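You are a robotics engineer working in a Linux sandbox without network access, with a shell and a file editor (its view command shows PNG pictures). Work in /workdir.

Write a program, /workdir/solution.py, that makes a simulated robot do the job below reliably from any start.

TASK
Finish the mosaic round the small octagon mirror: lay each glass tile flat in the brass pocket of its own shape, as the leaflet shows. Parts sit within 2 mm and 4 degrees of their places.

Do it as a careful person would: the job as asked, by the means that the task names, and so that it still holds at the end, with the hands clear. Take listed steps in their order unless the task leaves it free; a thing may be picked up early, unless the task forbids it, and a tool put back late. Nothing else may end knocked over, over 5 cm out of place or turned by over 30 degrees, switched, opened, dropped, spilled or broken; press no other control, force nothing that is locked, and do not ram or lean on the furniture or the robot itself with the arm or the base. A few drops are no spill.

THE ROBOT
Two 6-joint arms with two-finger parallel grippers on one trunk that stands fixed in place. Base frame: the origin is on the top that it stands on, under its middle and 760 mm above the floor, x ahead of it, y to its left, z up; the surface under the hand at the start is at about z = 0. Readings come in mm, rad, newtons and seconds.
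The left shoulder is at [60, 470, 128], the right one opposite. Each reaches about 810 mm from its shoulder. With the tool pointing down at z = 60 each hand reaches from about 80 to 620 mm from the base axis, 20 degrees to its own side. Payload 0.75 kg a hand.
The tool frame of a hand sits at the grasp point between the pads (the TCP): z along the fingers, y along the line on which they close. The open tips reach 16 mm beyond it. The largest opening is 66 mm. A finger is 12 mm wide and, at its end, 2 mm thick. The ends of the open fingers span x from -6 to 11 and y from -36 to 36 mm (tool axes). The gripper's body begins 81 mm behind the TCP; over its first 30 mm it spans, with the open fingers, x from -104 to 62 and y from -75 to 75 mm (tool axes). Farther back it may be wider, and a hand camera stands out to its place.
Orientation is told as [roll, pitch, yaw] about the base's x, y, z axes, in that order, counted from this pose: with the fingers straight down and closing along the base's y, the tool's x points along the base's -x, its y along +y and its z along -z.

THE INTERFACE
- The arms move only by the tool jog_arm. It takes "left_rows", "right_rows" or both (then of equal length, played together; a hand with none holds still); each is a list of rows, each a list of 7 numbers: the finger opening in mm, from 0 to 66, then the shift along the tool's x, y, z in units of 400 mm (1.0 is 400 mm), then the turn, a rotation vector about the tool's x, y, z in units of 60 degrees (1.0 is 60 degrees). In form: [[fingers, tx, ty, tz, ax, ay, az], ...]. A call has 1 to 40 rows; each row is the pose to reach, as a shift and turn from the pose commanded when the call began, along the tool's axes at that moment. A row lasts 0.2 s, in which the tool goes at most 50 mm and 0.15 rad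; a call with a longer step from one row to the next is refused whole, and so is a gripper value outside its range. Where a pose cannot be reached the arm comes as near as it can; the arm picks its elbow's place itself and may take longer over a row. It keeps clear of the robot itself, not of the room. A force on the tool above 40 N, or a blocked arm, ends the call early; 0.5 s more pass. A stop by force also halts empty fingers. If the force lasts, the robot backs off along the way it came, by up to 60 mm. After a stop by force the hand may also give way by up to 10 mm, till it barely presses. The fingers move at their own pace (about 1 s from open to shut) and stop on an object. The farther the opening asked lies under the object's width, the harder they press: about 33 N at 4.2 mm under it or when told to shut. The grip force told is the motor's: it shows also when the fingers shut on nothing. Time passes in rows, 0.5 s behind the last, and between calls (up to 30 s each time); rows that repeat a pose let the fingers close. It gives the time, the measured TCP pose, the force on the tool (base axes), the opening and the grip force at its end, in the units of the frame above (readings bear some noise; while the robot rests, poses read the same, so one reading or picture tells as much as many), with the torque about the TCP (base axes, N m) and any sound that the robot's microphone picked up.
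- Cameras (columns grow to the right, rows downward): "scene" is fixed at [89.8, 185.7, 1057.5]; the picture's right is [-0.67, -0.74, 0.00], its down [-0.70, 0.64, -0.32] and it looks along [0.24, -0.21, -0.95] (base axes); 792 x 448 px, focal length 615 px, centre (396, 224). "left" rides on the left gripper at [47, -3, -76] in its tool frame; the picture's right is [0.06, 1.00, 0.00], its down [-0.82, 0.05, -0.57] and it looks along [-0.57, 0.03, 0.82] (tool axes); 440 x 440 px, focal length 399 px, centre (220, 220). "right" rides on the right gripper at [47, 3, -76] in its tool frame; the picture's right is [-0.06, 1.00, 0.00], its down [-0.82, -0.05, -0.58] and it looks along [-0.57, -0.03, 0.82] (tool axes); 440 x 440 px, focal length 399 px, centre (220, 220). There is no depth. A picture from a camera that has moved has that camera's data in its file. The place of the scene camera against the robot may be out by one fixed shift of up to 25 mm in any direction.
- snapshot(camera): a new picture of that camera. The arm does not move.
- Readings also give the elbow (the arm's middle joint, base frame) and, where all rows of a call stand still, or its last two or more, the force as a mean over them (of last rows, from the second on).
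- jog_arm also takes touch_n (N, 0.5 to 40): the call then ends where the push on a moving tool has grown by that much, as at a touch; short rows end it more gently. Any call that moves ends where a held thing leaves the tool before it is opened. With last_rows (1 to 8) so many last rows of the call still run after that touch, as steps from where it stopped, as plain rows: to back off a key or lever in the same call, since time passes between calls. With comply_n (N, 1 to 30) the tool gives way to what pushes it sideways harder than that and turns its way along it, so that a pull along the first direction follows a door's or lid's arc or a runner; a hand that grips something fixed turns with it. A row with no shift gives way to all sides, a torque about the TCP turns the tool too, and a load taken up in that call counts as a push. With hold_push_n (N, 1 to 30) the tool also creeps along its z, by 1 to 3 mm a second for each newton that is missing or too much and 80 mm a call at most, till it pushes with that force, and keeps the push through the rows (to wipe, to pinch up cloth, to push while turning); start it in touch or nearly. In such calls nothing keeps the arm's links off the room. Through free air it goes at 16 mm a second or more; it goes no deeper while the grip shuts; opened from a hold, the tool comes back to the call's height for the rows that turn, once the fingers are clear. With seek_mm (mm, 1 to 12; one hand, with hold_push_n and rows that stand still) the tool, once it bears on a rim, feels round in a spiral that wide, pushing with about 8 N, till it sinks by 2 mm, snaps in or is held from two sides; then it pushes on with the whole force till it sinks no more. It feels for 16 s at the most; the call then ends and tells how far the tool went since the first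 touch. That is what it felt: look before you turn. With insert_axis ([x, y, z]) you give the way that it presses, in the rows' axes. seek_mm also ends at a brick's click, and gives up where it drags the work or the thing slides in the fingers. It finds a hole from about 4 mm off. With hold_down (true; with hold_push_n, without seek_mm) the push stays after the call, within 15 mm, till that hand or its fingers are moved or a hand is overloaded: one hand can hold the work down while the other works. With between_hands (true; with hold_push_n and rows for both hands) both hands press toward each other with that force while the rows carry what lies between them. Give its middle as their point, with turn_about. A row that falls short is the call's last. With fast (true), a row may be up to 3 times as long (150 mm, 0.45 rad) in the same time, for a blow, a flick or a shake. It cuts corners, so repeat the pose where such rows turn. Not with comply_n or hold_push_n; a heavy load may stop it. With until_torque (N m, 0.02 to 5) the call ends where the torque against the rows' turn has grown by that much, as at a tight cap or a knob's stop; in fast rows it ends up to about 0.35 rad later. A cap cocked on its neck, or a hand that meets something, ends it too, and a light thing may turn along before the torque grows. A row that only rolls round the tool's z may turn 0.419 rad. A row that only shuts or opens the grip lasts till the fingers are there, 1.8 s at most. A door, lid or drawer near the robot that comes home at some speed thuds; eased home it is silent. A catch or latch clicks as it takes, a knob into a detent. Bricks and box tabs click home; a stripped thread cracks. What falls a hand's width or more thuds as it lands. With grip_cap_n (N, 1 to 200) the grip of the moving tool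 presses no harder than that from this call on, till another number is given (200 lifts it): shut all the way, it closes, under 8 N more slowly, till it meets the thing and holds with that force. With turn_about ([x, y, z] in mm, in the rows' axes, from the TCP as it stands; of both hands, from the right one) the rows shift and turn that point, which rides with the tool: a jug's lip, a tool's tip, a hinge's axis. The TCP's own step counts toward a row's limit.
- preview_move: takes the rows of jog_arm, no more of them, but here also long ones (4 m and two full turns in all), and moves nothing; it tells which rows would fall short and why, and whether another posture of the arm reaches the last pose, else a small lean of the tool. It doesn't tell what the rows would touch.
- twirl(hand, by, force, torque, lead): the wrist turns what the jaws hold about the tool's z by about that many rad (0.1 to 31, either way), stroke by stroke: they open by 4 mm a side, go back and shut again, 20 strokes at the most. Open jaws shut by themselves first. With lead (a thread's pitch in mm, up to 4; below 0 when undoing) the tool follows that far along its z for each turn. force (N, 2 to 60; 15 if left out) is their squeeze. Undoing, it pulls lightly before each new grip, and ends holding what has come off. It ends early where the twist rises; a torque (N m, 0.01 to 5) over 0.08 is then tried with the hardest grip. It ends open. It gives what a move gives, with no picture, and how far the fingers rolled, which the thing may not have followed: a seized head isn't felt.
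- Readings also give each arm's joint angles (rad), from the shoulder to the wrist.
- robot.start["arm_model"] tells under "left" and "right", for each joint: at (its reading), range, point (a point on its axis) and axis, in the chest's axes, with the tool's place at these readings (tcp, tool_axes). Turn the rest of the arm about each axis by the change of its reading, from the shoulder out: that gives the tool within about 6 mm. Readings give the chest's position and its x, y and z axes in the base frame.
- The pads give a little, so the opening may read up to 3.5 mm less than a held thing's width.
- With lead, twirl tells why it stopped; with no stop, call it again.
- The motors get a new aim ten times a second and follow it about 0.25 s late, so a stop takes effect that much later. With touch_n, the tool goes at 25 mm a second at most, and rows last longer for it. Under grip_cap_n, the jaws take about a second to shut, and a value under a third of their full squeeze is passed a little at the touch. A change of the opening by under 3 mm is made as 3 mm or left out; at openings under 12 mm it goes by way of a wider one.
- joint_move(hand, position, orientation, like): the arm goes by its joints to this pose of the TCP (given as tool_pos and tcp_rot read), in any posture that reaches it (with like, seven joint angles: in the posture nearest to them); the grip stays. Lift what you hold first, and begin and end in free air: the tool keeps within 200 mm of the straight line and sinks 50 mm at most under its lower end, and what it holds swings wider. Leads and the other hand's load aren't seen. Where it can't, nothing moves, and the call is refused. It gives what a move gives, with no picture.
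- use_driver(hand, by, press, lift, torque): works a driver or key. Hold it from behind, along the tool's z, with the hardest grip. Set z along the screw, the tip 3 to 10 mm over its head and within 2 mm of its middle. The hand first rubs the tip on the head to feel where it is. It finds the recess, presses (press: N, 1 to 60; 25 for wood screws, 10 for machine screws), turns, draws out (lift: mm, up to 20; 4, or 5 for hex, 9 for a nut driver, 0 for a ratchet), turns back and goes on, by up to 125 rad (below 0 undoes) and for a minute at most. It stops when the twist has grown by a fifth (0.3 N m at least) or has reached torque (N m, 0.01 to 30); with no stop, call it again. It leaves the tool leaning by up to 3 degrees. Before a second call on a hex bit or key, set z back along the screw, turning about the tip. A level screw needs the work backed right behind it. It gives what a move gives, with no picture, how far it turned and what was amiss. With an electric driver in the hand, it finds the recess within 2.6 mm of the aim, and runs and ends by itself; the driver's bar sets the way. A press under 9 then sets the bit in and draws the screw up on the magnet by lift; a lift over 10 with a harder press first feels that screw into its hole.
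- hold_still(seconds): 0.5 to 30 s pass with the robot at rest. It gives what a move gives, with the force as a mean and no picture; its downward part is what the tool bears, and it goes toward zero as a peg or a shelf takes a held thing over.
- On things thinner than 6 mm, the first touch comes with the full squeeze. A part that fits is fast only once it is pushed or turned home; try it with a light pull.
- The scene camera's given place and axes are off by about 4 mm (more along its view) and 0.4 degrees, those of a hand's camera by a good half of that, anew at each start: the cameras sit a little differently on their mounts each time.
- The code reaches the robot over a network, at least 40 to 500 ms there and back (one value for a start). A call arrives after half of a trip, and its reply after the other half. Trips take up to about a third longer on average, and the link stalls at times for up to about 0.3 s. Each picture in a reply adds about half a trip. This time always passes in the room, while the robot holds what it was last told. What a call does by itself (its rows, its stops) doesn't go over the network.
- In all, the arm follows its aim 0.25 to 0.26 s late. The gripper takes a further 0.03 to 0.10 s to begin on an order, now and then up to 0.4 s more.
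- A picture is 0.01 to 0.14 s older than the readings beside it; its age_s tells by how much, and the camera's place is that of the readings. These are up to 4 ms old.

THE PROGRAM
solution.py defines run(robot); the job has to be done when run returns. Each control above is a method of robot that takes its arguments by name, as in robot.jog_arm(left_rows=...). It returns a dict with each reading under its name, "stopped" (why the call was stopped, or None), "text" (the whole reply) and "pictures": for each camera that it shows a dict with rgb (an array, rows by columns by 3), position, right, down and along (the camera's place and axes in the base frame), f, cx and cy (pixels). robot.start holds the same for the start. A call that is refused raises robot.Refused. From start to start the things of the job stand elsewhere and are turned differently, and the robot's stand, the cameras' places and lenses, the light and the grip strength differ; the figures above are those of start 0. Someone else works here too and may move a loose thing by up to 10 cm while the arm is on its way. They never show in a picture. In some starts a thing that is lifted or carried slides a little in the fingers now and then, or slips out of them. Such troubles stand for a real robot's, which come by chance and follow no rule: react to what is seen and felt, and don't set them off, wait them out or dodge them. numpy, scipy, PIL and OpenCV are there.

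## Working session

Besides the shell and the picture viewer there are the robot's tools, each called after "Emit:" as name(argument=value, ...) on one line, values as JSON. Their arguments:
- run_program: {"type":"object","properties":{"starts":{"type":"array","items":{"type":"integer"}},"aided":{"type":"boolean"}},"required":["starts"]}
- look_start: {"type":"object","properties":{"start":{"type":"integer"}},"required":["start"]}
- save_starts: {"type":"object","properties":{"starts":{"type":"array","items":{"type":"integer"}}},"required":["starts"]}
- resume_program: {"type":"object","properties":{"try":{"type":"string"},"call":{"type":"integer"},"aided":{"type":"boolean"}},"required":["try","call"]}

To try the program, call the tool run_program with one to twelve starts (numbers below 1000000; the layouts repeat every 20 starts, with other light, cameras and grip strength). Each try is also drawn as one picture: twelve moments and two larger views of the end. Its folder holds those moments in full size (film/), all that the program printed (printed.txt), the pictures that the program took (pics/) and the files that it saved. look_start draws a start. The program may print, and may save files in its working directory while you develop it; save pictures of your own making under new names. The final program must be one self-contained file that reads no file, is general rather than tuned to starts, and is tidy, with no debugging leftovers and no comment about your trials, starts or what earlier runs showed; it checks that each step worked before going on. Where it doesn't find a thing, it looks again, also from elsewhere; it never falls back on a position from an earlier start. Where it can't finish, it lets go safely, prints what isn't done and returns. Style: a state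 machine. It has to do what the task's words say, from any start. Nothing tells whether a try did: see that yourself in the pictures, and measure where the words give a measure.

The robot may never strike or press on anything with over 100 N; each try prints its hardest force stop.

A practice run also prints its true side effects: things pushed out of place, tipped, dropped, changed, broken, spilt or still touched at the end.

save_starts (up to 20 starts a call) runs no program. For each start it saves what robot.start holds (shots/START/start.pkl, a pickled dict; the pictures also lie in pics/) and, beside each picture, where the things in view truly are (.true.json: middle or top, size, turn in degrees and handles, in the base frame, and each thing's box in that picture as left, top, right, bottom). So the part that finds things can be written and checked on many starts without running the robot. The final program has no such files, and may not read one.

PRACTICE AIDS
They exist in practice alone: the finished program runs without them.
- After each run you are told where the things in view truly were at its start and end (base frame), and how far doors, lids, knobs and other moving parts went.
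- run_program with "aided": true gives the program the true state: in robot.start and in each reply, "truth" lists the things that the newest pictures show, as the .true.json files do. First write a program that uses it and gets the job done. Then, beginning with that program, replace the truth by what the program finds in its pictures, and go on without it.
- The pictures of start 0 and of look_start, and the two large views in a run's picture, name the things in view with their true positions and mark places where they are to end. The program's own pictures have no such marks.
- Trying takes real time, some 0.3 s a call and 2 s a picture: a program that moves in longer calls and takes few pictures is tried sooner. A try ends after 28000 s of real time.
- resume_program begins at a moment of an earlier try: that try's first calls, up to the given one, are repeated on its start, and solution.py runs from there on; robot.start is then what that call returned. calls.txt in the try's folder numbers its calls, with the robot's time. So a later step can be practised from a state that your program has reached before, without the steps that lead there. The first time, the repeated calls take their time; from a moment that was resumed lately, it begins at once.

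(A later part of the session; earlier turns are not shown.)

```bash
cd /workdir; mkdir -p v; cat > mont.py <<'E'
import pickle,cv2,numpy as np,json
for g in range(5):
    ims=[]
    for s in range(g*4,g*4+4):
        d=pickle.load(open(f'shots/{s}/start.pkl','rb'))
        im=d['pictures']['scene']['rgb'][:,:,::-1].copy()
        cv2.putText(im,str(s),(10,30),0,1,(0,0,255),2)
        ims.append(cv2.resize(im,(792,448)))
    cv2.imwrite(f'v/m{g}.png',np.vstack([np.hstack(ims[:2]),np.hstack(ims[2:])]))
for s in range(20):
    d=pickle.load(open(f'shots/{s}/start.pkl','rb'))
    th={}
    for c in ['scene','left','right']:
        for t in json.load(open(f'shots/{s}/pics/000_{c}.true.json'))['things']:
            th[(t['name'],tuple(t['centre']))]=t
    p=d['pictures']
    print('START',s,d['left_tool_pos'],d['right_tool_pos'],p['scene']['position'],p['scene']['f'],p['left']['f'],p['scene']['rgb'].shape,p['left']['rgb'].shape,d['chest position'],d['arm_model']['left']['point'][1])
    for t in th.values(): print('   ',t['name'],t['centre'],t['size'],t['yaw'],t['tilt'],t['foot_top_z'])
E
python3 mont.py
```

```text
START 0 [321.7, 144.0, 221.7] [343.2, -82.0, 221.0] [  89.8  185.7 1057.5] 615.4 399.4 (448, 792, 3) (440, 440, 3) [0.1, 0.1, 127.9] [60.0, 470.0, 0.0]
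    small octagon mirror [338.0, 0.0, 18.0] [224.0, 240.0, 18.0] -90.0 0 [9.0, 28.0]
    blue glass tile [378.0, -189.0, 16.0] [51.0, 58.0, 13.0] 16.0 0 [9.0, 22.0]
    yellow glass tile [434.0, 392.0, 16.0] [54.0, 53.0, 13.0] -145.0 0 [9.0, 22.0]
    teal glass tile [278.0, -269.0, 16.0] [74.0, 49.0, 13.0] -20.0 0 [9.0, 22.0]
    purple glass tile [441.0, 199.0, 16.0] [51.0, 57.0, 13.0] -152.0 0 [9.0, 22.0]
    white glass tile [233.0, -172.0, 16.0] [59.0, 62.0, 13.0] -145.0 0 [9.0, 22.0]
    green glass tile [486.0, 300.0, 16.0] [43.0, 32.0, 13.0] 157.0 0 [9.0, 22.0]
    blue glass tile [339.0, 204.0, 16.0] [63.0, 71.0, 13.0] 155.0 0 [9.0, 22.0]
    purple glass tile [486.0, 100.0, 16.0] [40.0, 43.0, 13.0] -15.0 0 [9.0, 22.0]
    teal glass tile [484.0, -102.0, 16.0] [56.0, 63.0, 13.0] -150.0 0 [9.0, 22.0]
    green glass tile [152.0, 14.0, 10.0] [53.0, 63.0, 13.0] -132.0 11 [-4.0, 24.0]
    mosaic work board [350.0, 0.0, 5.0] [860.0, 340.0, 9.0] -90.0 0 [0.0, 9.0]
    leaflet [630.0, 0.0, 133.0] [420.0, 193.0, 265.0] -90.0 0 [0.0, 265.0]
START 1 [304.4, 180.2, 275.2] [327.4, -130.4, 221.7] [  82.  -218.7 1022.4] 517.0 399.4 (448, 792, 3) (440, 440, 3) [-0.0, 0.0, 128.0] [60.0, 470.0, 0.0]
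    small octagon mirror [338.0, 0.0, 18.0] [224.0, 240.0, 18.0] -90.0 0 [9.0, 28.0]
    blue glass tile [420.0, -223.0, 16.0] [51.0, 58.0, 13.0] 23.0 0 [9.0, 22.0]
    yellow glass tile [367.0, 294.0, 16.0] [54.0, 53.0, 13.0] 75.0 0 [9.0, 22.0]
    teal glass tile [331.0, -378.0, 16.0] [74.0, 49.0, 13.0] 162.0 0 [9.0, 22.0]
    purple glass tile [487.0, 207.0, 16.0] [51.0, 57.0, 13.0] -175.0 0 [9.0, 22.0]
    white glass tile [242.0, -181.0, 16.0] [59.0, 62.0, 13.0] 50.0 0 [9.0, 22.0]
    green glass tile [481.0, 393.0, 16.0] [43.0, 32.0, 13.0] -13.0 0 [9.0, 22.0]
    blue glass tile [317.0, 201.0, 16.0] [63.0, 71.0, 13.0] 120.0 0 [9.0, 22.0]
    yellow glass tile [525.0, -266.0, 14.0] [44.0, 53.0, 13.0] -165.0 29 [-5.0, 33.0]
    purple glass tile [422.0, 188.0, 16.0] [40.0, 43.0, 13.0] 3.0 0 [9.0, 22.0]
    teal glass tile [484.0, -102.0, 16.0] [56.0, 63.0, 13.0] -150.0 0 [9.0, 22.0]
    green glass tile [169.0, 198.0, 13.0] [53.0, 63.0, 13.0] -161.0 15 [-2.0, 28.0]
    mosaic work board [350.0, 0.0, 5.0] [860.0, 340.0, 9.0] -90.0 0 [0.0, 9.0]
    leaflet [630.0, 0.0, 133.0] [420.0, 193.0, 265.0] -90.0 0 [0.0, 265.0]
START 2 [396.5, 343.0, 266.3] [352.0, -31.0, 219.7] [-303.8 -715.1  980.5] 615.4 399.4 (448, 792, 3) (440, 440, 3) [0.1, -0.1, 127.8] [60.0, 470.0, 0.0]
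    small octagon mirror [338.0, 0.0, 18.0] [224.0, 240.0, 18.0] -90.0 0 [9.0, 28.0]
    blue glass tile [469.0, -228.0, 16.0] [51.0, 58.0, 13.0] 140.0 0 [9.0, 22.0]
    yellow glass tile [428.0, 296.0, 16.0] [54.0, 53.0, 13.0] -19.0 0 [9.0, 22.0]
    teal glass tile [318.0, -304.0, 16.0] [74.0, 49.0, 13.0] 134.0 0 [9.0, 22.0]
    purple glass tile [392.0, 385.0, 16.0] [51.0, 57.0, 13.0] -92.0 0 [9.0, 22.0]
    white glass tile [200.0, -194.0, 16.0] [59.0, 62.0, 13.0] 39.0 0 [9.0, 22.0]
    green glass tile [305.0, 403.0, 16.0] [43.0, 32.0, 13.0] -166.0 0 [9.0, 22.0]
    blue glass tile [406.0, 199.0, 16.0] [63.0, 71.0, 13.0] 88.0 0 [9.0, 22.0]
    yellow glass tile [435.0, -341.0, 16.0] [44.0, 53.0, 13.0] -161.0 0 [9.0, 22.0]
    purple glass tile [485.0, 393.0, 16.0] [40.0, 43.0, 13.0] 163.0 0 [9.0, 22.0]
    teal glass tile [484.0, -102.0, 16.0] [56.0, 63.0, 13.0] -150.0 0 [9.0, 22.0]
    green glass tile [148.0, 87.0, 7.0] [53.0, 63.0, 13.0] -1.0 0 [0.0, 13.0]
    mosaic work board [350.0, 0.0, 5.0] [860.0, 340.0, 9.0] -90.0 0 [0.0, 9.0]
    leaflet [630.0, 0.0, 133.0] [420.0, 193.0, 265.0] -90.0 0 [0.0, 265.0]
START 3 [365.2, 201.8, 222.0] [286.3, -37.8, 220.6] [-862.6 1467.1 1337.4] 615.4 399.4 (448, 792, 3) (440, 440, 3) [-0.0, -0.1, 127.9] [60.0, 470.0, 0.0]
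    small octagon mirror [338.0, 0.0, 18.0] [224.0, 240.0, 18.0] -90.0 0 [9.0, 28.0]
    blue glass tile [451.0, -215.0, 16.0] [51.0, 58.0, 13.0] 89.0 0 [9.0, 22.0]
    yellow glass tile [477.0, 399.0, 16.0] [54.0, 53.0, 13.0] 12.0 0 [9.0, 22.0]
    teal glass tile [219.0, -335.0, 16.0] [74.0, 49.0, 13.0] -157.0 0 [9.0, 22.0]
    purple glass tile [434.0, 193.0, 16.0] [51.0, 57.0, 13.0] 13.0 0 [9.0, 22.0]
    white glass tile [155.0, -128.0, 11.0] [59.0, 62.0, 13.0] 17.0 10 [-2.0, 24.0]
    green glass tile [382.0, 385.0, 16.0] [43.0, 32.0, 13.0] 137.0 0 [9.0, 22.0]
    blue glass tile [309.0, 290.0, 16.0] [63.0, 71.0, 13.0] -89.0 0 [9.0, 22.0]
    yellow glass tile [432.0, -294.0, 16.0] [44.0, 53.0, 13.0] 174.0 0 [9.0, 22.0]
    purple glass tile [486.0, 301.0, 16.0] [40.0, 43.0, 13.0] -16.0 0 [9.0, 22.0]
    teal glass tile [484.0, -102.0, 16.0] [56.0, 63.0, 13.0] -150.0 0 [9.0, 22.0]
    mosaic work board [350.0, 0.0, 5.0] [860.0, 340.0, 9.0] -90.0 0 [0.0, 9.0]
    leaflet [630.0, 0.0, 133.0] [420.0, 193.0, 265.0] -90.0 0 [0.0, 265.0]
START 4 [360.1, 210.9, 221.7] [336.9, -103.2, 221.1] [ -381.1 -1030.8  1308.9] 615.4 399.4 (448, 792, 3) (440, 440, 3) [-0.1, 0.0, 128.0] [60.0, 470.0, 0.0]
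    small octagon mirror [338.0, 0.0, 18.0] [224.0, 240.0, 18.0] -90.0 0 [9.0, 28.0]
    blue glass tile [389.0, -176.0, 16.0] [51.0, 58.0, 13.0] -102.0 0 [9.0, 22.0]
    yellow glass tile [319.0, 387.0, 16.0] [54.0, 53.0, 13.0] -36.0 0 [9.0, 22.0]
    teal glass tile [267.0, -400.0, 16.0] [74.0, 49.0, 13.0] 38.0 0 [9.0, 22.0]
    purple glass tile [449.0, 171.0, 16.0] [51.0, 57.0, 13.0] 170.0 0 [9.0, 22.0]
    white glass tile [180.0, -221.0, 16.0] [59.0, 62.0, 13.0] 165.0 0 [9.0, 22.0]
    green glass tile [475.0, 349.0, 16.0] [43.0, 32.0, 13.0] -18.0 0 [9.0, 22.0]
    blue glass tile [317.0, 201.0, 16.0] [63.0, 71.0, 13.0] 120.0 0 [9.0, 22.0]
    yellow glass tile [499.0, -346.0, 16.0] [44.0, 53.0, 13.0] -174.0 0 [9.0, 22.0]
    purple glass tile [486.0, 100.0, 16.0] [40.0, 43.0, 13.0] -15.0 0 [9.0, 22.0]
    teal glass tile [484.0, -102.0, 16.0] [56.0, 63.0, 13.0] -150.0 0 [9.0, 22.0]
    green glass tile [192.0, 170.0, 16.0] [53.0, 63.0, 13.0] 145.0 0 [9.0, 22.0]
    mosaic work board [350.0, 0.0, 5.0] [860.0, 340.0, 9.0] -90.0 0 [0.0, 9.0]
    leaflet [630.0, 0.0, 133.0] [420.0, 193.0, 265.0] -90.0 0 [0.0, 265.0]
START 5 [343.3, 78.6, 220.7] [350.3, -225.6, 222.3] [ -658.9 -1035.2  1088.1] 615.4 399.4 (448, 792, 3) (440, 440, 3) [-0.0, 0.1, 128.0] [60.0, 470.0, 0.0]
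    small octagon mirror [338.0, -100.0, 18.0] [224.0, 240.0, 18.0] -90.0 0 [9.0, 28.0]
    blue glass tile [399.0, -270.0, 16.0] [51.0, 58.0, 13.0] 91.0 0 [9.0, 22.0]
    yellow glass tile [342.0, 289.0, 16.0] [54.0, 53.0, 13.0] 153.0 0 [9.0, 22.0]
    teal glass tile [253.0, -408.0, 16.0] [74.0, 49.0, 13.0] 130.0 0 [9.0, 22.0]
    purple glass tile [430.0, 83.0, 16.0] [51.0, 57.0, 13.0] -64.0 0 [9.0, 22.0]
    white glass tile [156.0, -162.0, 11.0] [59.0, 62.0, 13.0] -165.0 10 [-1.0, 24.0]
    green glass tile [470.0, 278.0, 16.0] [43.0, 32.0, 13.0] -22.0 0 [9.0, 22.0]
    blue glass tile [317.0, 101.0, 16.0] [63.0, 71.0, 13.0] 120.0 0 [9.0, 22.0]
    yellow glass tile [367.0, -401.0, 16.0] [44.0, 53.0, 13.0] 129.0 0 [9.0, 22.0]
    purple glass tile [486.0, 0.0, 16.0] [40.0, 43.0, 13.0] -15.0 0 [9.0, 22.0]
    teal glass tile [484.0, -202.0, 16.0] [56.0, 63.0, 13.0] -150.0 0 [9.0, 22.0]
    green glass tile [137.0, 39.0, 7.0] [53.0, 63.0, 13.0] 4.0 0 [0.0, 13.0]
    mosaic work board [350.0, -100.0, 5.0] [860.0, 340.0, 9.0] -90.0 0 [0.0, 9.0]
    leaflet [630.0, -100.0, 133.0] [420.0, 193.0, 265.0] -90.0 0 [0.0, 265.0]
START 6 [442.9, 367.1, 222.4] [286.6, -34.9, 262.8] [-63.1 731.8 756. ] 555.0 399.4 (448, 792, 3) (440, 440, 3) [0.1, 0.1, 128.1] [60.0, 470.0, 0.0]
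    small octagon mirror [327.0, 65.0, 18.0] [224.0, 240.0, 18.0] -90.0 0 [9.0, 28.0]
    blue glass tile [335.0, -118.0, 16.0] [51.0, 58.0, 13.0] -53.0 0 [9.0, 22.0]
    yellow glass tile [476.0, 232.0, 16.0] [54.0, 53.0, 13.0] -99.0 0 [9.0, 22.0]
    teal glass tile [259.0, -303.0, 16.0] [74.0, 49.0, 13.0] -159.0 0 [9.0, 22.0]
    purple glass tile [409.0, 460.0, 16.0] [51.0, 57.0, 13.0] -143.0 0 [9.0, 22.0]
    white glass tile [230.0, -145.0, 16.0] [59.0, 62.0, 13.0] -130.0 0 [9.0, 22.0]
    green glass tile [496.0, 441.0, 16.0] [43.0, 32.0, 13.0] 77.0 0 [9.0, 22.0]
    blue glass tile [344.0, 334.0, 16.0] [63.0, 71.0, 13.0] -154.0 0 [9.0, 22.0]
    yellow glass tile [457.0, -302.0, 16.0] [44.0, 53.0, 13.0] -47.0 0 [9.0, 22.0]
    purple glass tile [464.0, 340.0, 16.0] [40.0, 43.0, 13.0] -110.0 0 [9.0, 22.0]
    teal glass tile [473.0, -38.0, 16.0] [56.0, 63.0, 13.0] -150.0 0 [9.0, 22.0]
    green glass tile [169.0, 260.0, 15.0] [53.0, 63.0, 13.0] -147.0 22 [-6.0, 36.0]
    mosaic work board [339.0, 65.0, 5.0] [860.0, 340.0, 9.0] -90.0 0 [0.0, 9.0]
    leaflet [630.0, 50.0, 133.0] [420.0, 193.0, 265.0] -90.0 0 [0.0, 265.0]
START 7 [315.8, 156.7, 222.4] [326.6, -131.6, 222.0] [-217.4  838.  1003.3] 615.4 399.4 (448, 792, 3) (440, 440, 3) [-0.1, -0.1, 128.1] [60.0, 470.0, 0.0]
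    small octagon mirror [338.0, 0.0, 18.0] [224.0, 240.0, 18.0] -90.0 0 [9.0, 28.0]
    blue glass tile [432.0, -222.0, 16.0] [51.0, 58.0, 13.0] 146.0 0 [9.0, 22.0]
    yellow glass tile [369.0, 373.0, 16.0] [54.0, 53.0, 13.0] 147.0 0 [9.0, 22.0]
    teal glass tile [284.0, -360.0, 16.0] [74.0, 49.0, 13.0] -163.0 0 [9.0, 22.0]
    purple glass tile [470.0, 400.0, 16.0] [51.0, 57.0, 13.0] 109.0 0 [9.0, 22.0]
    white glass tile [198.0, -231.0, 16.0] [59.0, 62.0, 13.0] 12.0 0 [9.0, 22.0]
    green glass tile [429.0, 300.0, 16.0] [43.0, 32.0, 13.0] 32.0 0 [9.0, 22.0]
    blue glass tile [336.0, 233.0, 16.0] [63.0, 71.0, 13.0] -20.0 0 [9.0, 22.0]
    yellow glass tile [496.0, -324.0, 16.0] [44.0, 53.0, 13.0] 123.0 0 [9.0, 22.0]
    purple glass tile [475.0, 196.0, 16.0] [40.0, 43.0, 13.0] 73.0 0 [9.0, 22.0]
    teal glass tile [341.0, -176.0, 16.0] [56.0, 63.0, 13.0] -172.0 0 [9.0, 22.0]
    green glass tile [178.0, 164.0, 16.0] [53.0, 63.0, 13.0] -60.0 0 [9.0, 22.0]
    mosaic work board [350.0, 0.0, 5.0] [860.0, 340.0, 9.0] -90.0 0 [0.0, 9.0]
    leaflet [630.0, 0.0, 133.0] [420.0, 193.0, 265.0] -90.0 0 [0.0, 265.0]
START 8 [303.1, 182.0, 296.1] [327.3, -130.7, 221.9] [-301.2 -519.3  649.1] 615.4 399.4 (448, 792, 3) (440, 440, 3) [-0.1, -0.1, 127.9] [60.0, 470.0, 0.0]
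    small octagon mirror [338.0, 0.0, 18.0] [224.0, 240.0, 18.0] -90.0 0 [9.0, 28.0]
    blue glass tile [395.0, -193.0, 16.0] [51.0, 58.0, 13.0] -139.0 0 [9.0, 22.0]
    yellow glass tile [304.0, 368.0, 16.0] [54.0, 53.0, 13.0] -38.0 0 [9.0, 22.0]
    teal glass tile [252.0, -361.0, 16.0] [74.0, 49.0, 13.0] -102.0 0 [9.0, 22.0]
    purple glass tile [473.0, 395.0, 16.0] [51.0, 57.0, 13.0] 167.0 0 [9.0, 22.0]
    white glass tile [163.0, -97.0, 12.0] [59.0, 62.0, 13.0] 17.0 12 [-2.0, 26.0]
    green glass tile [398.0, 391.0, 16.0] [43.0, 32.0, 13.0] 143.0 0 [9.0, 22.0]
    blue glass tile [411.0, 195.0, 16.0] [63.0, 71.0, 13.0] 87.0 0 [9.0, 22.0]
    purple glass tile [486.0, 100.0, 16.0] [40.0, 43.0, 13.0] -15.0 0 [9.0, 22.0]
    teal glass tile [488.0, -192.0, 16.0] [56.0, 63.0, 13.0] 172.0 0 [9.0, 22.0]
    green glass tile [220.0, 198.0, 16.0] [53.0, 63.0, 13.0] 70.0 0 [9.0, 22.0]
    mosaic work board [350.0, 0.0, 5.0] [860.0, 340.0, 9.0] -90.0 0 [0.0, 9.0]
    leaflet [630.0, 0.0, 133.0] [420.0, 193.0, 265.0] -90.0 0 [0.0, 265.0]
START 9 [379.5, 309.1, 251.1] [276.6, -82.4, 271.9] [-303.3 -533.4 1192.4] 612.8 399.4 (448, 792, 3) (440, 440, 3) [0.2, 0.0, 128.0] [60.0, 470.0, 0.0]
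    small octagon mirror [338.0, 0.0, 18.0] [224.0, 240.0, 18.0] -90.0 0 [9.0, 28.0]
    blue glass tile [439.0, -203.0, 16.0] [51.0, 58.0, 13.0] -110.0 0 [9.0, 22.0]
    yellow glass tile [392.0, 395.0, 16.0] [54.0, 53.0, 13.0] 161.0 0 [9.0, 22.0]
    teal glass tile [206.0, -347.0, 16.0] [74.0, 49.0, 13.0] -56.0 0 [9.0, 22.0]
    purple glass tile [296.0, 319.0, 16.0] [51.0, 57.0, 13.0] -45.0 0 [9.0, 22.0]
    white glass tile [255.0, -211.0, 16.0] [59.0, 62.0, 13.0] -70.0 0 [9.0, 22.0]
    green glass tile [479.0, 395.0, 16.0] [43.0, 32.0, 13.0] 131.0 0 [9.0, 22.0]
    blue glass tile [374.0, 193.0, 16.0] [63.0, 71.0, 13.0] -50.0 0 [9.0, 22.0]
    yellow glass tile [446.0, -350.0, 16.0] [44.0, 53.0, 13.0] 125.0 0 [9.0, 22.0]
    purple glass tile [477.0, 327.0, 16.0] [40.0, 43.0, 13.0] 112.0 0 [9.0, 22.0]
    teal glass tile [484.0, -102.0, 16.0] [56.0, 63.0, 13.0] -150.0 0 [9.0, 22.0]
    green glass tile [155.0, -17.0, 11.0] [53.0, 63.0, 13.0] 68.0 10 [-1.0, 23.0]
    mosaic work board [350.0, 0.0, 5.0] [860.0, 340.0, 9.0] -90.0 0 [0.0, 9.0]
    leaflet [630.0, 0.0, 133.0] [420.0, 193.0, 265.0] -90.0 0 [0.0, 265.0]
START 10 [278.9, 217.8, 294.2] [283.8, -54.9, 267.0] [-224.2  609.7 1191. ] 615.4 399.4 (448, 792, 3) (440, 440, 3) [-0.1, -0.0, 127.9] [60.0, 470.0, 0.0]
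    small octagon mirror [323.0, 47.0, 18.0] [224.0, 240.0, 18.0] -91.0 0 [9.0, 28.0]
    blue glass tile [470.0, -156.0, 16.0] [51.0, 58.0, 13.0] -99.0 0 [9.0, 22.0]
    yellow glass tile [369.0, 348.0, 16.0] [54.0, 53.0, 13.0] 148.0 0 [9.0, 22.0]
    teal glass tile [274.0, -341.0, 16.0] [74.0, 49.0, 13.0] 80.0 0 [9.0, 22.0]
    purple glass tile [373.0, 440.0, 16.0] [51.0, 57.0, 13.0] -84.0 0 [9.0, 22.0]
    white glass tile [242.0, -163.0, 16.0] [59.0, 62.0, 13.0] 23.0 0 [9.0, 22.0]
    green glass tile [495.0, 424.0, 16.0] [43.0, 32.0, 13.0] 18.0 0 [9.0, 22.0]
    blue glass tile [342.0, 256.0, 16.0] [63.0, 71.0, 13.0] -102.0 0 [9.0, 22.0]
    yellow glass tile [468.0, -231.0, 16.0] [44.0, 53.0, 13.0] 128.0 0 [9.0, 22.0]
    purple glass tile [436.0, 227.0, 16.0] [40.0, 43.0, 13.0] -33.0 0 [9.0, 22.0]
    teal glass tile [467.0, -58.0, 16.0] [56.0, 63.0, 13.0] -151.0 0 [9.0, 22.0]
    green glass tile [176.0, 262.0, 16.0] [53.0, 63.0, 13.0] 95.0 0 [9.0, 22.0]
    mosaic work board [335.0, 47.0, 5.0] [860.0, 340.0, 9.0] -91.0 0 [0.0, 9.0]
    leaflet [630.0, 50.0, 133.0] [420.0, 193.0, 265.0] -90.0 0 [0.0, 265.0]
START 11 [306.9, 175.7, 263.5] [332.1, -119.0, 221.7] [  47.9 -296.5 1005.2] 381.8 399.4 (448, 792, 3) (440, 440, 3) [-0.2, -0.1, 128.2] [60.0, 470.0, 0.0]
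    small octagon mirror [330.0, 3.0, 18.0] [224.0, 240.0, 18.0] -91.0 0 [9.0, 28.0]
    blue glass tile [448.0, -216.0, 16.0] [51.0, 58.0, 13.0] -177.0 0 [9.0, 22.0]
    yellow glass tile [339.0, 279.0, 16.0] [54.0, 53.0, 13.0] -95.0 0 [9.0, 22.0]
    purple glass tile [492.0, 266.0, 16.0] [51.0, 57.0, 13.0] -101.0 0 [9.0, 22.0]
    white glass tile [249.0, -177.0, 16.0] [59.0, 62.0, 13.0] -171.0 0 [9.0, 22.0]
    green glass tile [482.0, 346.0, 16.0] [43.0, 32.0, 13.0] 41.0 0 [9.0, 22.0]
    blue glass tile [327.0, 194.0, 16.0] [63.0, 71.0, 13.0] -10.0 0 [9.0, 22.0]
    yellow glass tile [410.0, -382.0, 16.0] [44.0, 53.0, 13.0] -141.0 0 [9.0, 22.0]
    purple glass tile [431.0, 183.0, 16.0] [40.0, 43.0, 13.0] 5.0 0 [9.0, 22.0]
    teal glass tile [372.0, -185.0, 16.0] [56.0, 63.0, 13.0] -172.0 0 [9.0, 22.0]
    green glass tile [217.0, 332.0, 16.0] [53.0, 63.0, 13.0] 109.0 0 [9.0, 22.0]
    mosaic work board [342.0, 3.0, 5.0] [860.0, 340.0, 9.0] -91.0 0 [0.0, 9.0]
    leaflet [630.0, 0.0, 133.0] [420.0, 193.0, 265.0] -90.0 0 [0.0, 265.0]
START 12 [319.4, 149.6, 222.3] [328.2, -129.6, 245.8] [ -339.3 -1238.6  1114.3] 615.4 399.4 (448, 792, 3) (440, 440, 3) [0.1, -0.2, 128.1] [60.0, 470.0, 0.0]
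    small octagon mirror [338.0, 0.0, 18.0] [224.0, 240.0, 18.0] -90.0 0 [9.0, 28.0]
    blue glass tile [408.0, -197.0, 16.0] [51.0, 58.0, 13.0] -20.0 0 [9.0, 22.0]
    yellow glass tile [342.0, 376.0, 16.0] [54.0, 53.0, 13.0] 53.0 0 [9.0, 22.0]
    teal glass tile [259.0, -389.0, 16.0] [74.0, 49.0, 13.0] -41.0 0 [9.0, 22.0]
    purple glass tile [437.0, 338.0, 16.0] [51.0, 57.0, 13.0] 156.0 0 [9.0, 22.0]
    white glass tile [162.0, -124.0, 13.0] [59.0, 62.0, 13.0] -49.0 9 [0.0, 26.0]
    green glass tile [500.0, 42.0, 16.0] [43.0, 32.0, 13.0] -105.0 0 [9.0, 22.0]
    blue glass tile [317.0, 201.0, 16.0] [63.0, 71.0, 13.0] 120.0 0 [9.0, 22.0]
    yellow glass tile [427.0, -392.0, 16.0] [44.0, 53.0, 13.0] 79.0 0 [9.0, 22.0]
    purple glass tile [361.0, 283.0, 16.0] [40.0, 43.0, 13.0] 86.0 0 [9.0, 22.0]
    teal glass tile [484.0, -102.0, 16.0] [56.0, 63.0, 13.0] -150.0 0 [9.0, 22.0]
    green glass tile [211.0, 226.0, 16.0] [53.0, 63.0, 13.0] 51.0 0 [9.0, 22.0]
    mosaic work board [350.0, 0.0, 5.0] [860.0, 340.0, 9.0] -90.0 0 [0.0, 9.0]
    leaflet [630.0, 0.0, 133.0] [420.0, 193.0, 265.0] -90.0 0 [0.0, 265.0]
START 13 [319.5, 149.1, 222.4] [274.5, -89.3, 279.7] [-192.   690.7 1150.4] 615.4 399.4 (448, 792, 3) (440, 440, 3) [-0.1, -0.0, 128.0] [60.0, 470.0, 0.0]
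    small octagon mirror [338.0, 0.0, 18.0] [224.0, 240.0, 18.0] -90.0 0 [9.0, 28.0]
    blue glass tile [341.0, -168.0, 16.0] [51.0, 58.0, 13.0] -50.0 0 [9.0, 22.0]
    yellow glass tile [504.0, 388.0, 16.0] [54.0, 53.0, 13.0] 51.0 0 [9.0, 22.0]
    teal glass tile [252.0, -389.0, 16.0] [74.0, 49.0, 13.0] 66.0 0 [9.0, 22.0]
    purple glass tile [413.0, 226.0, 16.0] [51.0, 57.0, 13.0] -82.0 0 [9.0, 22.0]
    white glass tile [144.0, -141.0, 7.0] [59.0, 62.0, 13.0] 88.0 0 [0.0, 13.0]
    green glass tile [346.0, 411.0, 16.0] [43.0, 32.0, 13.0] 176.0 0 [9.0, 22.0]
    blue glass tile [317.0, 201.0, 16.0] [63.0, 71.0, 13.0] 120.0 0 [9.0, 22.0]
    purple glass tile [495.0, 130.0, 16.0] [40.0, 43.0, 13.0] 168.0 0 [9.0, 22.0]
    teal glass tile [484.0, -102.0, 16.0] [56.0, 63.0, 13.0] -150.0 0 [9.0, 22.0]
    green glass tile [159.0, -14.0, 11.0] [53.0, 63.0, 13.0] -13.0 12 [-2.0, 24.0]
    mosaic work board [350.0, 0.0, 5.0] [860.0, 340.0, 9.0] -90.0 0 [0.0, 9.0]
    leaflet [630.0, 0.0, 133.0] [420.0, 193.0, 265.0] -90.0 0 [0.0, 265.0]
START 14 [287.3, 206.6, 281.2] [351.4, -30.8, 219.9] [  78.7 -435.8  931.3] 398.9 399.4 (448, 792, 3) (440, 440, 3) [-0.1, 0.2, 127.8] [60.0, 470.0, 0.0]
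    small octagon mirror [338.0, 50.0, 18.0] [224.0, 240.0, 18.0] -90.0 0 [9.0, 28.0]
    blue glass tile [373.0, -129.0, 16.0] [51.0, 58.0, 13.0] -156.0 0 [9.0, 22.0]
    yellow glass tile [317.0, 378.0, 16.0] [54.0, 53.0, 13.0] -38.0 0 [9.0, 22.0]
    teal glass tile [254.0, -343.0, 16.0] [74.0, 49.0, 13.0] -152.0 0 [9.0, 22.0]
    purple glass tile [433.0, 230.0, 16.0] [51.0, 57.0, 13.0] 96.0 0 [9.0, 22.0]
    white glass tile [343.0, -252.0, 16.0] [59.0, 62.0, 13.0] -8.0 0 [9.0, 22.0]
    green glass tile [352.0, 460.0, 16.0] [43.0, 32.0, 13.0] 142.0 0 [9.0, 22.0]
    blue glass tile [500.0, 405.0, 16.0] [63.0, 71.0, 13.0] -78.0 0 [9.0, 22.0]
    yellow glass tile [471.0, -301.0, 16.0] [44.0, 53.0, 13.0] -151.0 0 [9.0, 22.0]
    purple glass tile [495.0, 317.0, 16.0] [40.0, 43.0, 13.0] -177.0 0 [9.0, 22.0]
    teal glass tile [484.0, -52.0, 16.0] [56.0, 63.0, 13.0] -150.0 0 [9.0, 22.0]
    green glass tile [166.0, 127.0, 13.0] [53.0, 63.0, 13.0] -86.0 12 [-1.0, 26.0]
    mosaic work board [350.0, 50.0, 5.0] [860.0, 340.0, 9.0] -90.0 0 [0.0, 9.0]
    leaflet [630.0, 50.0, 133.0] [420.0, 193.0, 265.0] -90.0 0 [0.0, 265.0]
START 15 [363.4, 205.2, 222.0] [329.6, -126.5, 222.0] [-179.3  844.6 1002.3] 615.4 399.4 (448, 792, 3) (440, 440, 3) [0.2, 0.0, 128.0] [60.0, 470.0, 0.0]
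    small octagon mirror [338.0, 0.0, 18.0] [224.0, 240.0, 18.0] -90.0 0 [9.0, 28.0]
    blue glass tile [315.0, -179.0, 16.0] [51.0, 58.0, 13.0] -169.0 0 [9.0, 22.0]
    yellow glass tile [386.0, 400.0, 16.0] [54.0, 53.0, 13.0] -25.0 0 [9.0, 22.0]
    teal glass tile [302.0, -288.0, 16.0] [74.0, 49.0, 13.0] -47.0 0 [9.0, 22.0]
    purple glass tile [461.0, 226.0, 16.0] [51.0, 57.0, 13.0] 55.0 0 [9.0, 22.0]
    white glass tile [194.0, -199.0, 16.0] [59.0, 62.0, 13.0] -25.0 0 [9.0, 22.0]
    green glass tile [481.0, 307.0, 16.0] [43.0, 32.0, 13.0] -58.0 0 [9.0, 22.0]
    blue glass tile [288.0, 307.0, 16.0] [63.0, 71.0, 13.0] -46.0 0 [9.0, 22.0]
    yellow glass tile [412.0, -384.0, 16.0] [44.0, 53.0, 13.0] -35.0 0 [9.0, 22.0]
    purple glass tile [486.0, 100.0, 16.0] [40.0, 43.0, 13.0] -15.0 0 [9.0, 22.0]
    teal glass tile [484.0, -102.0, 16.0] [56.0, 63.0, 13.0] -150.0 0 [9.0, 22.0]
    green glass tile [161.0, 122.0, 12.0] [53.0, 63.0, 13.0] 107.0 12 [-1.0, 26.0]
    mosaic work board [350.0, 0.0, 5.0] [860.0, 340.0, 9.0] -90.0 0 [0.0, 9.0]
    leaflet [630.0, 0.0, 133.0] [420.0, 193.0, 265.0] -90.0 0 [0.0, 265.0]
START 16 [320.9, 146.2, 221.8] [278.5, -77.6, 275.8] [ -9.5 552.5 828. ] 480.5 399.4 (448, 792, 3) (440, 440, 3) [-0.3, 0.2, 128.1] [60.0, 470.0, 0.0]
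    small octagon mirror [332.0, 20.0, 18.0] [224.0, 240.0, 18.0] -91.0 0 [9.0, 28.0]
    blue glass tile [471.0, -169.0, 16.0] [51.0, 58.0, 13.0] -93.0 0 [9.0, 22.0]
    yellow glass tile [323.0, 366.0, 16.0] [54.0, 53.0, 13.0] -119.0 0 [9.0, 22.0]
    teal glass tile [218.0, -360.0, 16.0] [74.0, 49.0, 13.0] -78.0 0 [9.0, 22.0]
    purple glass tile [373.0, 185.0, 16.0] [51.0, 57.0, 13.0] -90.0 0 [9.0, 22.0]
    white glass tile [225.0, -156.0, 16.0] [59.0, 62.0, 13.0] -51.0 0 [9.0, 22.0]
    green glass tile [484.0, 254.0, 16.0] [43.0, 32.0, 13.0] -97.0 0 [9.0, 22.0]
    blue glass tile [434.0, 340.0, 16.0] [63.0, 71.0, 13.0] -47.0 0 [9.0, 22.0]
    yellow glass tile [378.0, -253.0, 16.0] [44.0, 53.0, 13.0] 98.0 0 [9.0, 22.0]
    purple glass tile [440.0, 171.0, 16.0] [40.0, 43.0, 13.0] 164.0 0 [9.0, 22.0]
    teal glass tile [476.0, -84.0, 16.0] [56.0, 63.0, 13.0] -151.0 0 [9.0, 22.0]
    green glass tile [155.0, -25.0, 11.0] [53.0, 63.0, 13.0] -48.0 13 [-4.0, 27.0]
    mosaic work board [344.0, 20.0, 5.0] [860.0, 340.0, 9.0] -91.0 0 [0.0, 9.0]
    leaflet [630.0, 0.0, 133.0] [420.0, 193.0, 265.0] -90.0 0 [0.0, 265.0]
START 17 [340.3, 90.1, 221.0] [316.1, -156.1, 221.9] [-155.6  653.  1176.2] 615.4 399.4 (448, 792, 3) (440, 440, 3) [0.0, 0.0, 128.0] [60.0, 470.0, 0.0]
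    small octagon mirror [338.0, -50.0, 18.0] [224.0, 240.0, 18.0] -90.0 0 [9.0, 28.0]
    blue glass tile [453.0, -244.0, 16.0] [51.0, 58.0, 13.0] -56.0 0 [9.0, 22.0]
    yellow glass tile [418.0, 235.0, 16.0] [54.0, 53.0, 13.0] -111.0 0 [9.0, 22.0]
    teal glass tile [189.0, -367.0, 16.0] [74.0, 49.0, 13.0] -11.0 0 [9.0, 22.0]
    purple glass tile [446.0, 346.0, 16.0] [51.0, 57.0, 13.0] 103.0 0 [9.0, 22.0]
    white glass tile [290.0, -258.0, 16.0] [59.0, 62.0, 13.0] 170.0 0 [9.0, 22.0]
    green glass tile [491.0, 196.0, 16.0] [43.0, 32.0, 13.0] 75.0 0 [9.0, 22.0]
    blue glass tile [322.0, 162.0, 16.0] [63.0, 71.0, 13.0] -175.0 0 [9.0, 22.0]
    yellow glass tile [408.0, -423.0, 16.0] [44.0, 53.0, 13.0] -95.0 0 [9.0, 22.0]
    purple glass tile [486.0, 50.0, 16.0] [40.0, 43.0, 13.0] -15.0 0 [9.0, 22.0]
    teal glass tile [484.0, -152.0, 16.0] [56.0, 63.0, 13.0] -150.0 0 [9.0, 22.0]
    green glass tile [180.0, 181.0, 16.0] [53.0, 63.0, 13.0] -95.0 0 [9.0, 22.0]
    mosaic work board [350.0, -50.0, 5.0] [860.0, 340.0, 9.0] -90.0 0 [0.0, 9.0]
    leaflet [630.0, -50.0, 133.0] [420.0, 193.0, 265.0] -90.0 0 [0.0, 265.0]
START 18 [317.0, 154.3, 222.3] [333.2, -115.8, 250.9] [-219.4 -634.3 1132.1] 615.4 399.4 (448, 792, 3) (440, 440, 3) [-0.0, -0.1, 127.9] [60.0, 470.0, 0.0]
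    small octagon mirror [338.0, 0.0, 18.0] [224.0, 240.0, 18.0] -90.0 0 [9.0, 28.0]
    blue glass tile [440.0, -196.0, 16.0] [51.0, 58.0, 13.0] -50.0 0 [9.0, 22.0]
    yellow glass tile [317.0, 366.0, 16.0] [54.0, 53.0, 13.0] 157.0 0 [9.0, 22.0]
    teal glass tile [310.0, -323.0, 16.0] [74.0, 49.0, 13.0] -110.0 0 [9.0, 22.0]
    purple glass tile [402.0, 386.0, 16.0] [51.0, 57.0, 13.0] -17.0 0 [9.0, 22.0]
    green glass tile [427.0, 294.0, 16.0] [43.0, 32.0, 13.0] 88.0 0 [9.0, 22.0]
    blue glass tile [318.0, 215.0, 16.0] [63.0, 71.0, 13.0] -92.0 0 [9.0, 22.0]
    yellow glass tile [440.0, -374.0, 16.0] [44.0, 53.0, 13.0] 27.0 0 [9.0, 22.0]
    purple glass tile [435.0, 214.0, 16.0] [40.0, 43.0, 13.0] 110.0 0 [9.0, 22.0]
    teal glass tile [484.0, -102.0, 16.0] [56.0, 63.0, 13.0] -150.0 0 [9.0, 22.0]
    green glass tile [104.0, 130.0, 7.0] [53.0, 63.0, 13.0] 164.0 0 [0.0, 13.0]
    mosaic work board [350.0, 0.0, 5.0] [860.0, 340.0, 9.0] -90.0 0 [0.0, 9.0]
    leaflet [630.0, 0.0, 133.0] [420.0, 193.0, 265.0] -90.0 0 [0.0, 265.0]
START 19 [304.8, 178.8, 274.9] [274.9, -88.5, 275.3] [ 24.7 465.7 898.8] 511.2 399.4 (448, 792, 3) (440, 440, 3) [0.1, 0.0, 128.1] [60.0, 470.0, 0.0]
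    small octagon mirror [338.0, 0.0, 18.0] [224.0, 240.0, 18.0] -90.0 0 [9.0, 28.0]
    blue glass tile [436.0, -220.0, 16.0] [51.0, 58.0, 13.0] -151.0 0 [9.0, 22.0]
    yellow glass tile [337.0, 402.0, 16.0] [54.0, 53.0, 13.0] 169.0 0 [9.0, 22.0]
    teal glass tile [312.0, -404.0, 16.0] [74.0, 49.0, 13.0] 20.0 0 [9.0, 22.0]
    purple glass tile [479.0, 373.0, 16.0] [51.0, 57.0, 13.0] -84.0 0 [9.0, 22.0]
    white glass tile [254.0, -242.0, 16.0] [59.0, 62.0, 13.0] -160.0 0 [9.0, 22.0]
    green glass tile [369.0, 310.0, 16.0] [43.0, 32.0, 13.0] 14.0 0 [9.0, 22.0]
    blue glass tile [346.0, 230.0, 16.0] [63.0, 71.0, 13.0] -122.0 0 [9.0, 22.0]
    yellow glass tile [526.0, -264.0, 14.0] [44.0, 53.0, 13.0] 135.0 18 [-3.0, 30.0]
    purple glass tile [466.0, 171.0, 16.0] [40.0, 43.0, 13.0] -157.0 0 [9.0, 22.0]
    teal glass tile [484.0, -102.0, 16.0] [56.0, 63.0, 13.0] -150.0 0 [9.0, 22.0]
    green glass tile [178.0, 237.0, 15.0] [53.0, 63.0, 13.0] 168.0 17 [0.0, 31.0]
    mosaic work board [350.0, 0.0, 5.0] [860.0, 340.0, 9.0] -90.0 0 [0.0, 9.0]
    leaflet [630.0, 0.0, 133.0] [420.0, 193.0, 265.0] -90.0 0 [0.0, 265.0]
```

View /workdir/v/m0.png

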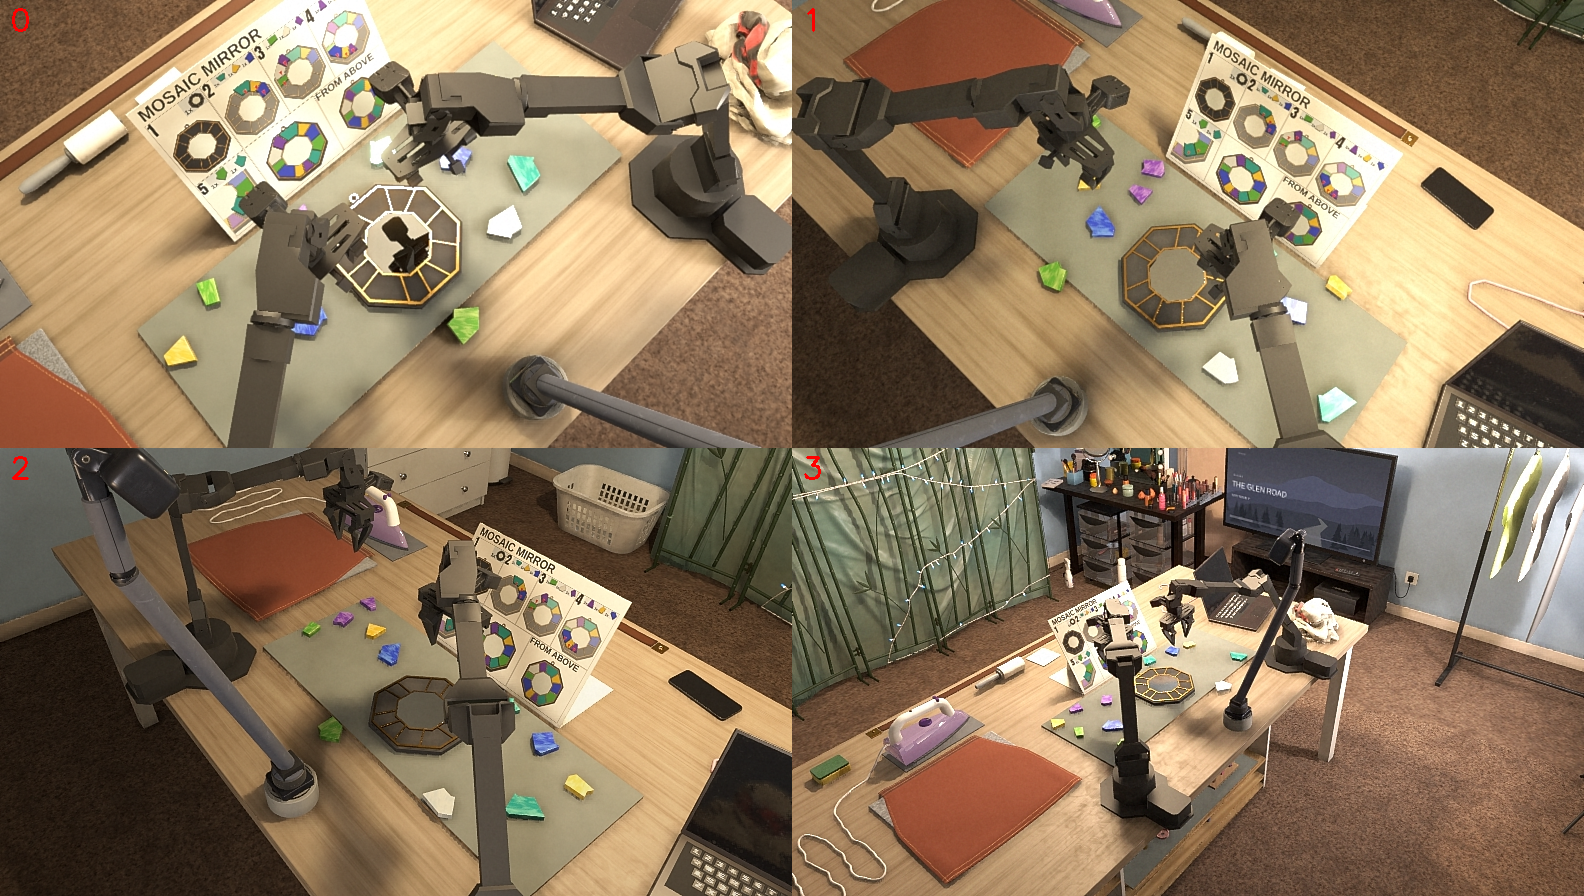

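```bash
cd /workdir; python3 -c "
import pickle,cv2,numpy as np
d=pickle.load(open('shots/0/start.pkl','rb'))
im=d['pictures']['scene']['rgb'][:,:,::-1]
a=cv2.resize(im[0:250,120:420],None,fx=3,fy=3,interpolation=cv2.INTER_CUBIC)
d=pickle.load(open('shots/1/start.pkl','rb'))
im=d['pictures']['scene']['rgb'][:,:,::-1]
b=cv2.resize(im[20:270,360:620],None,fx=3,fy=3,interpolation=cv2.INTER_CUBIC)
cv2.imwrite('v/a.png',np.hstack([a,b]))
ims=[]
for s in range(1,7):
    d=pickle.load(open(f'shots/{s}/start.pkl','rb'))
    for c in ['left','right']:
        ims.append(d['pictures'][c]['rgb'][::-1,::-1,::-1])
cv2.imwrite('v/b.png',np.vstack([np.hstack(ims[i*4:i*4+4]) for i in range(3)]))
"
```

```text
(no output)
```

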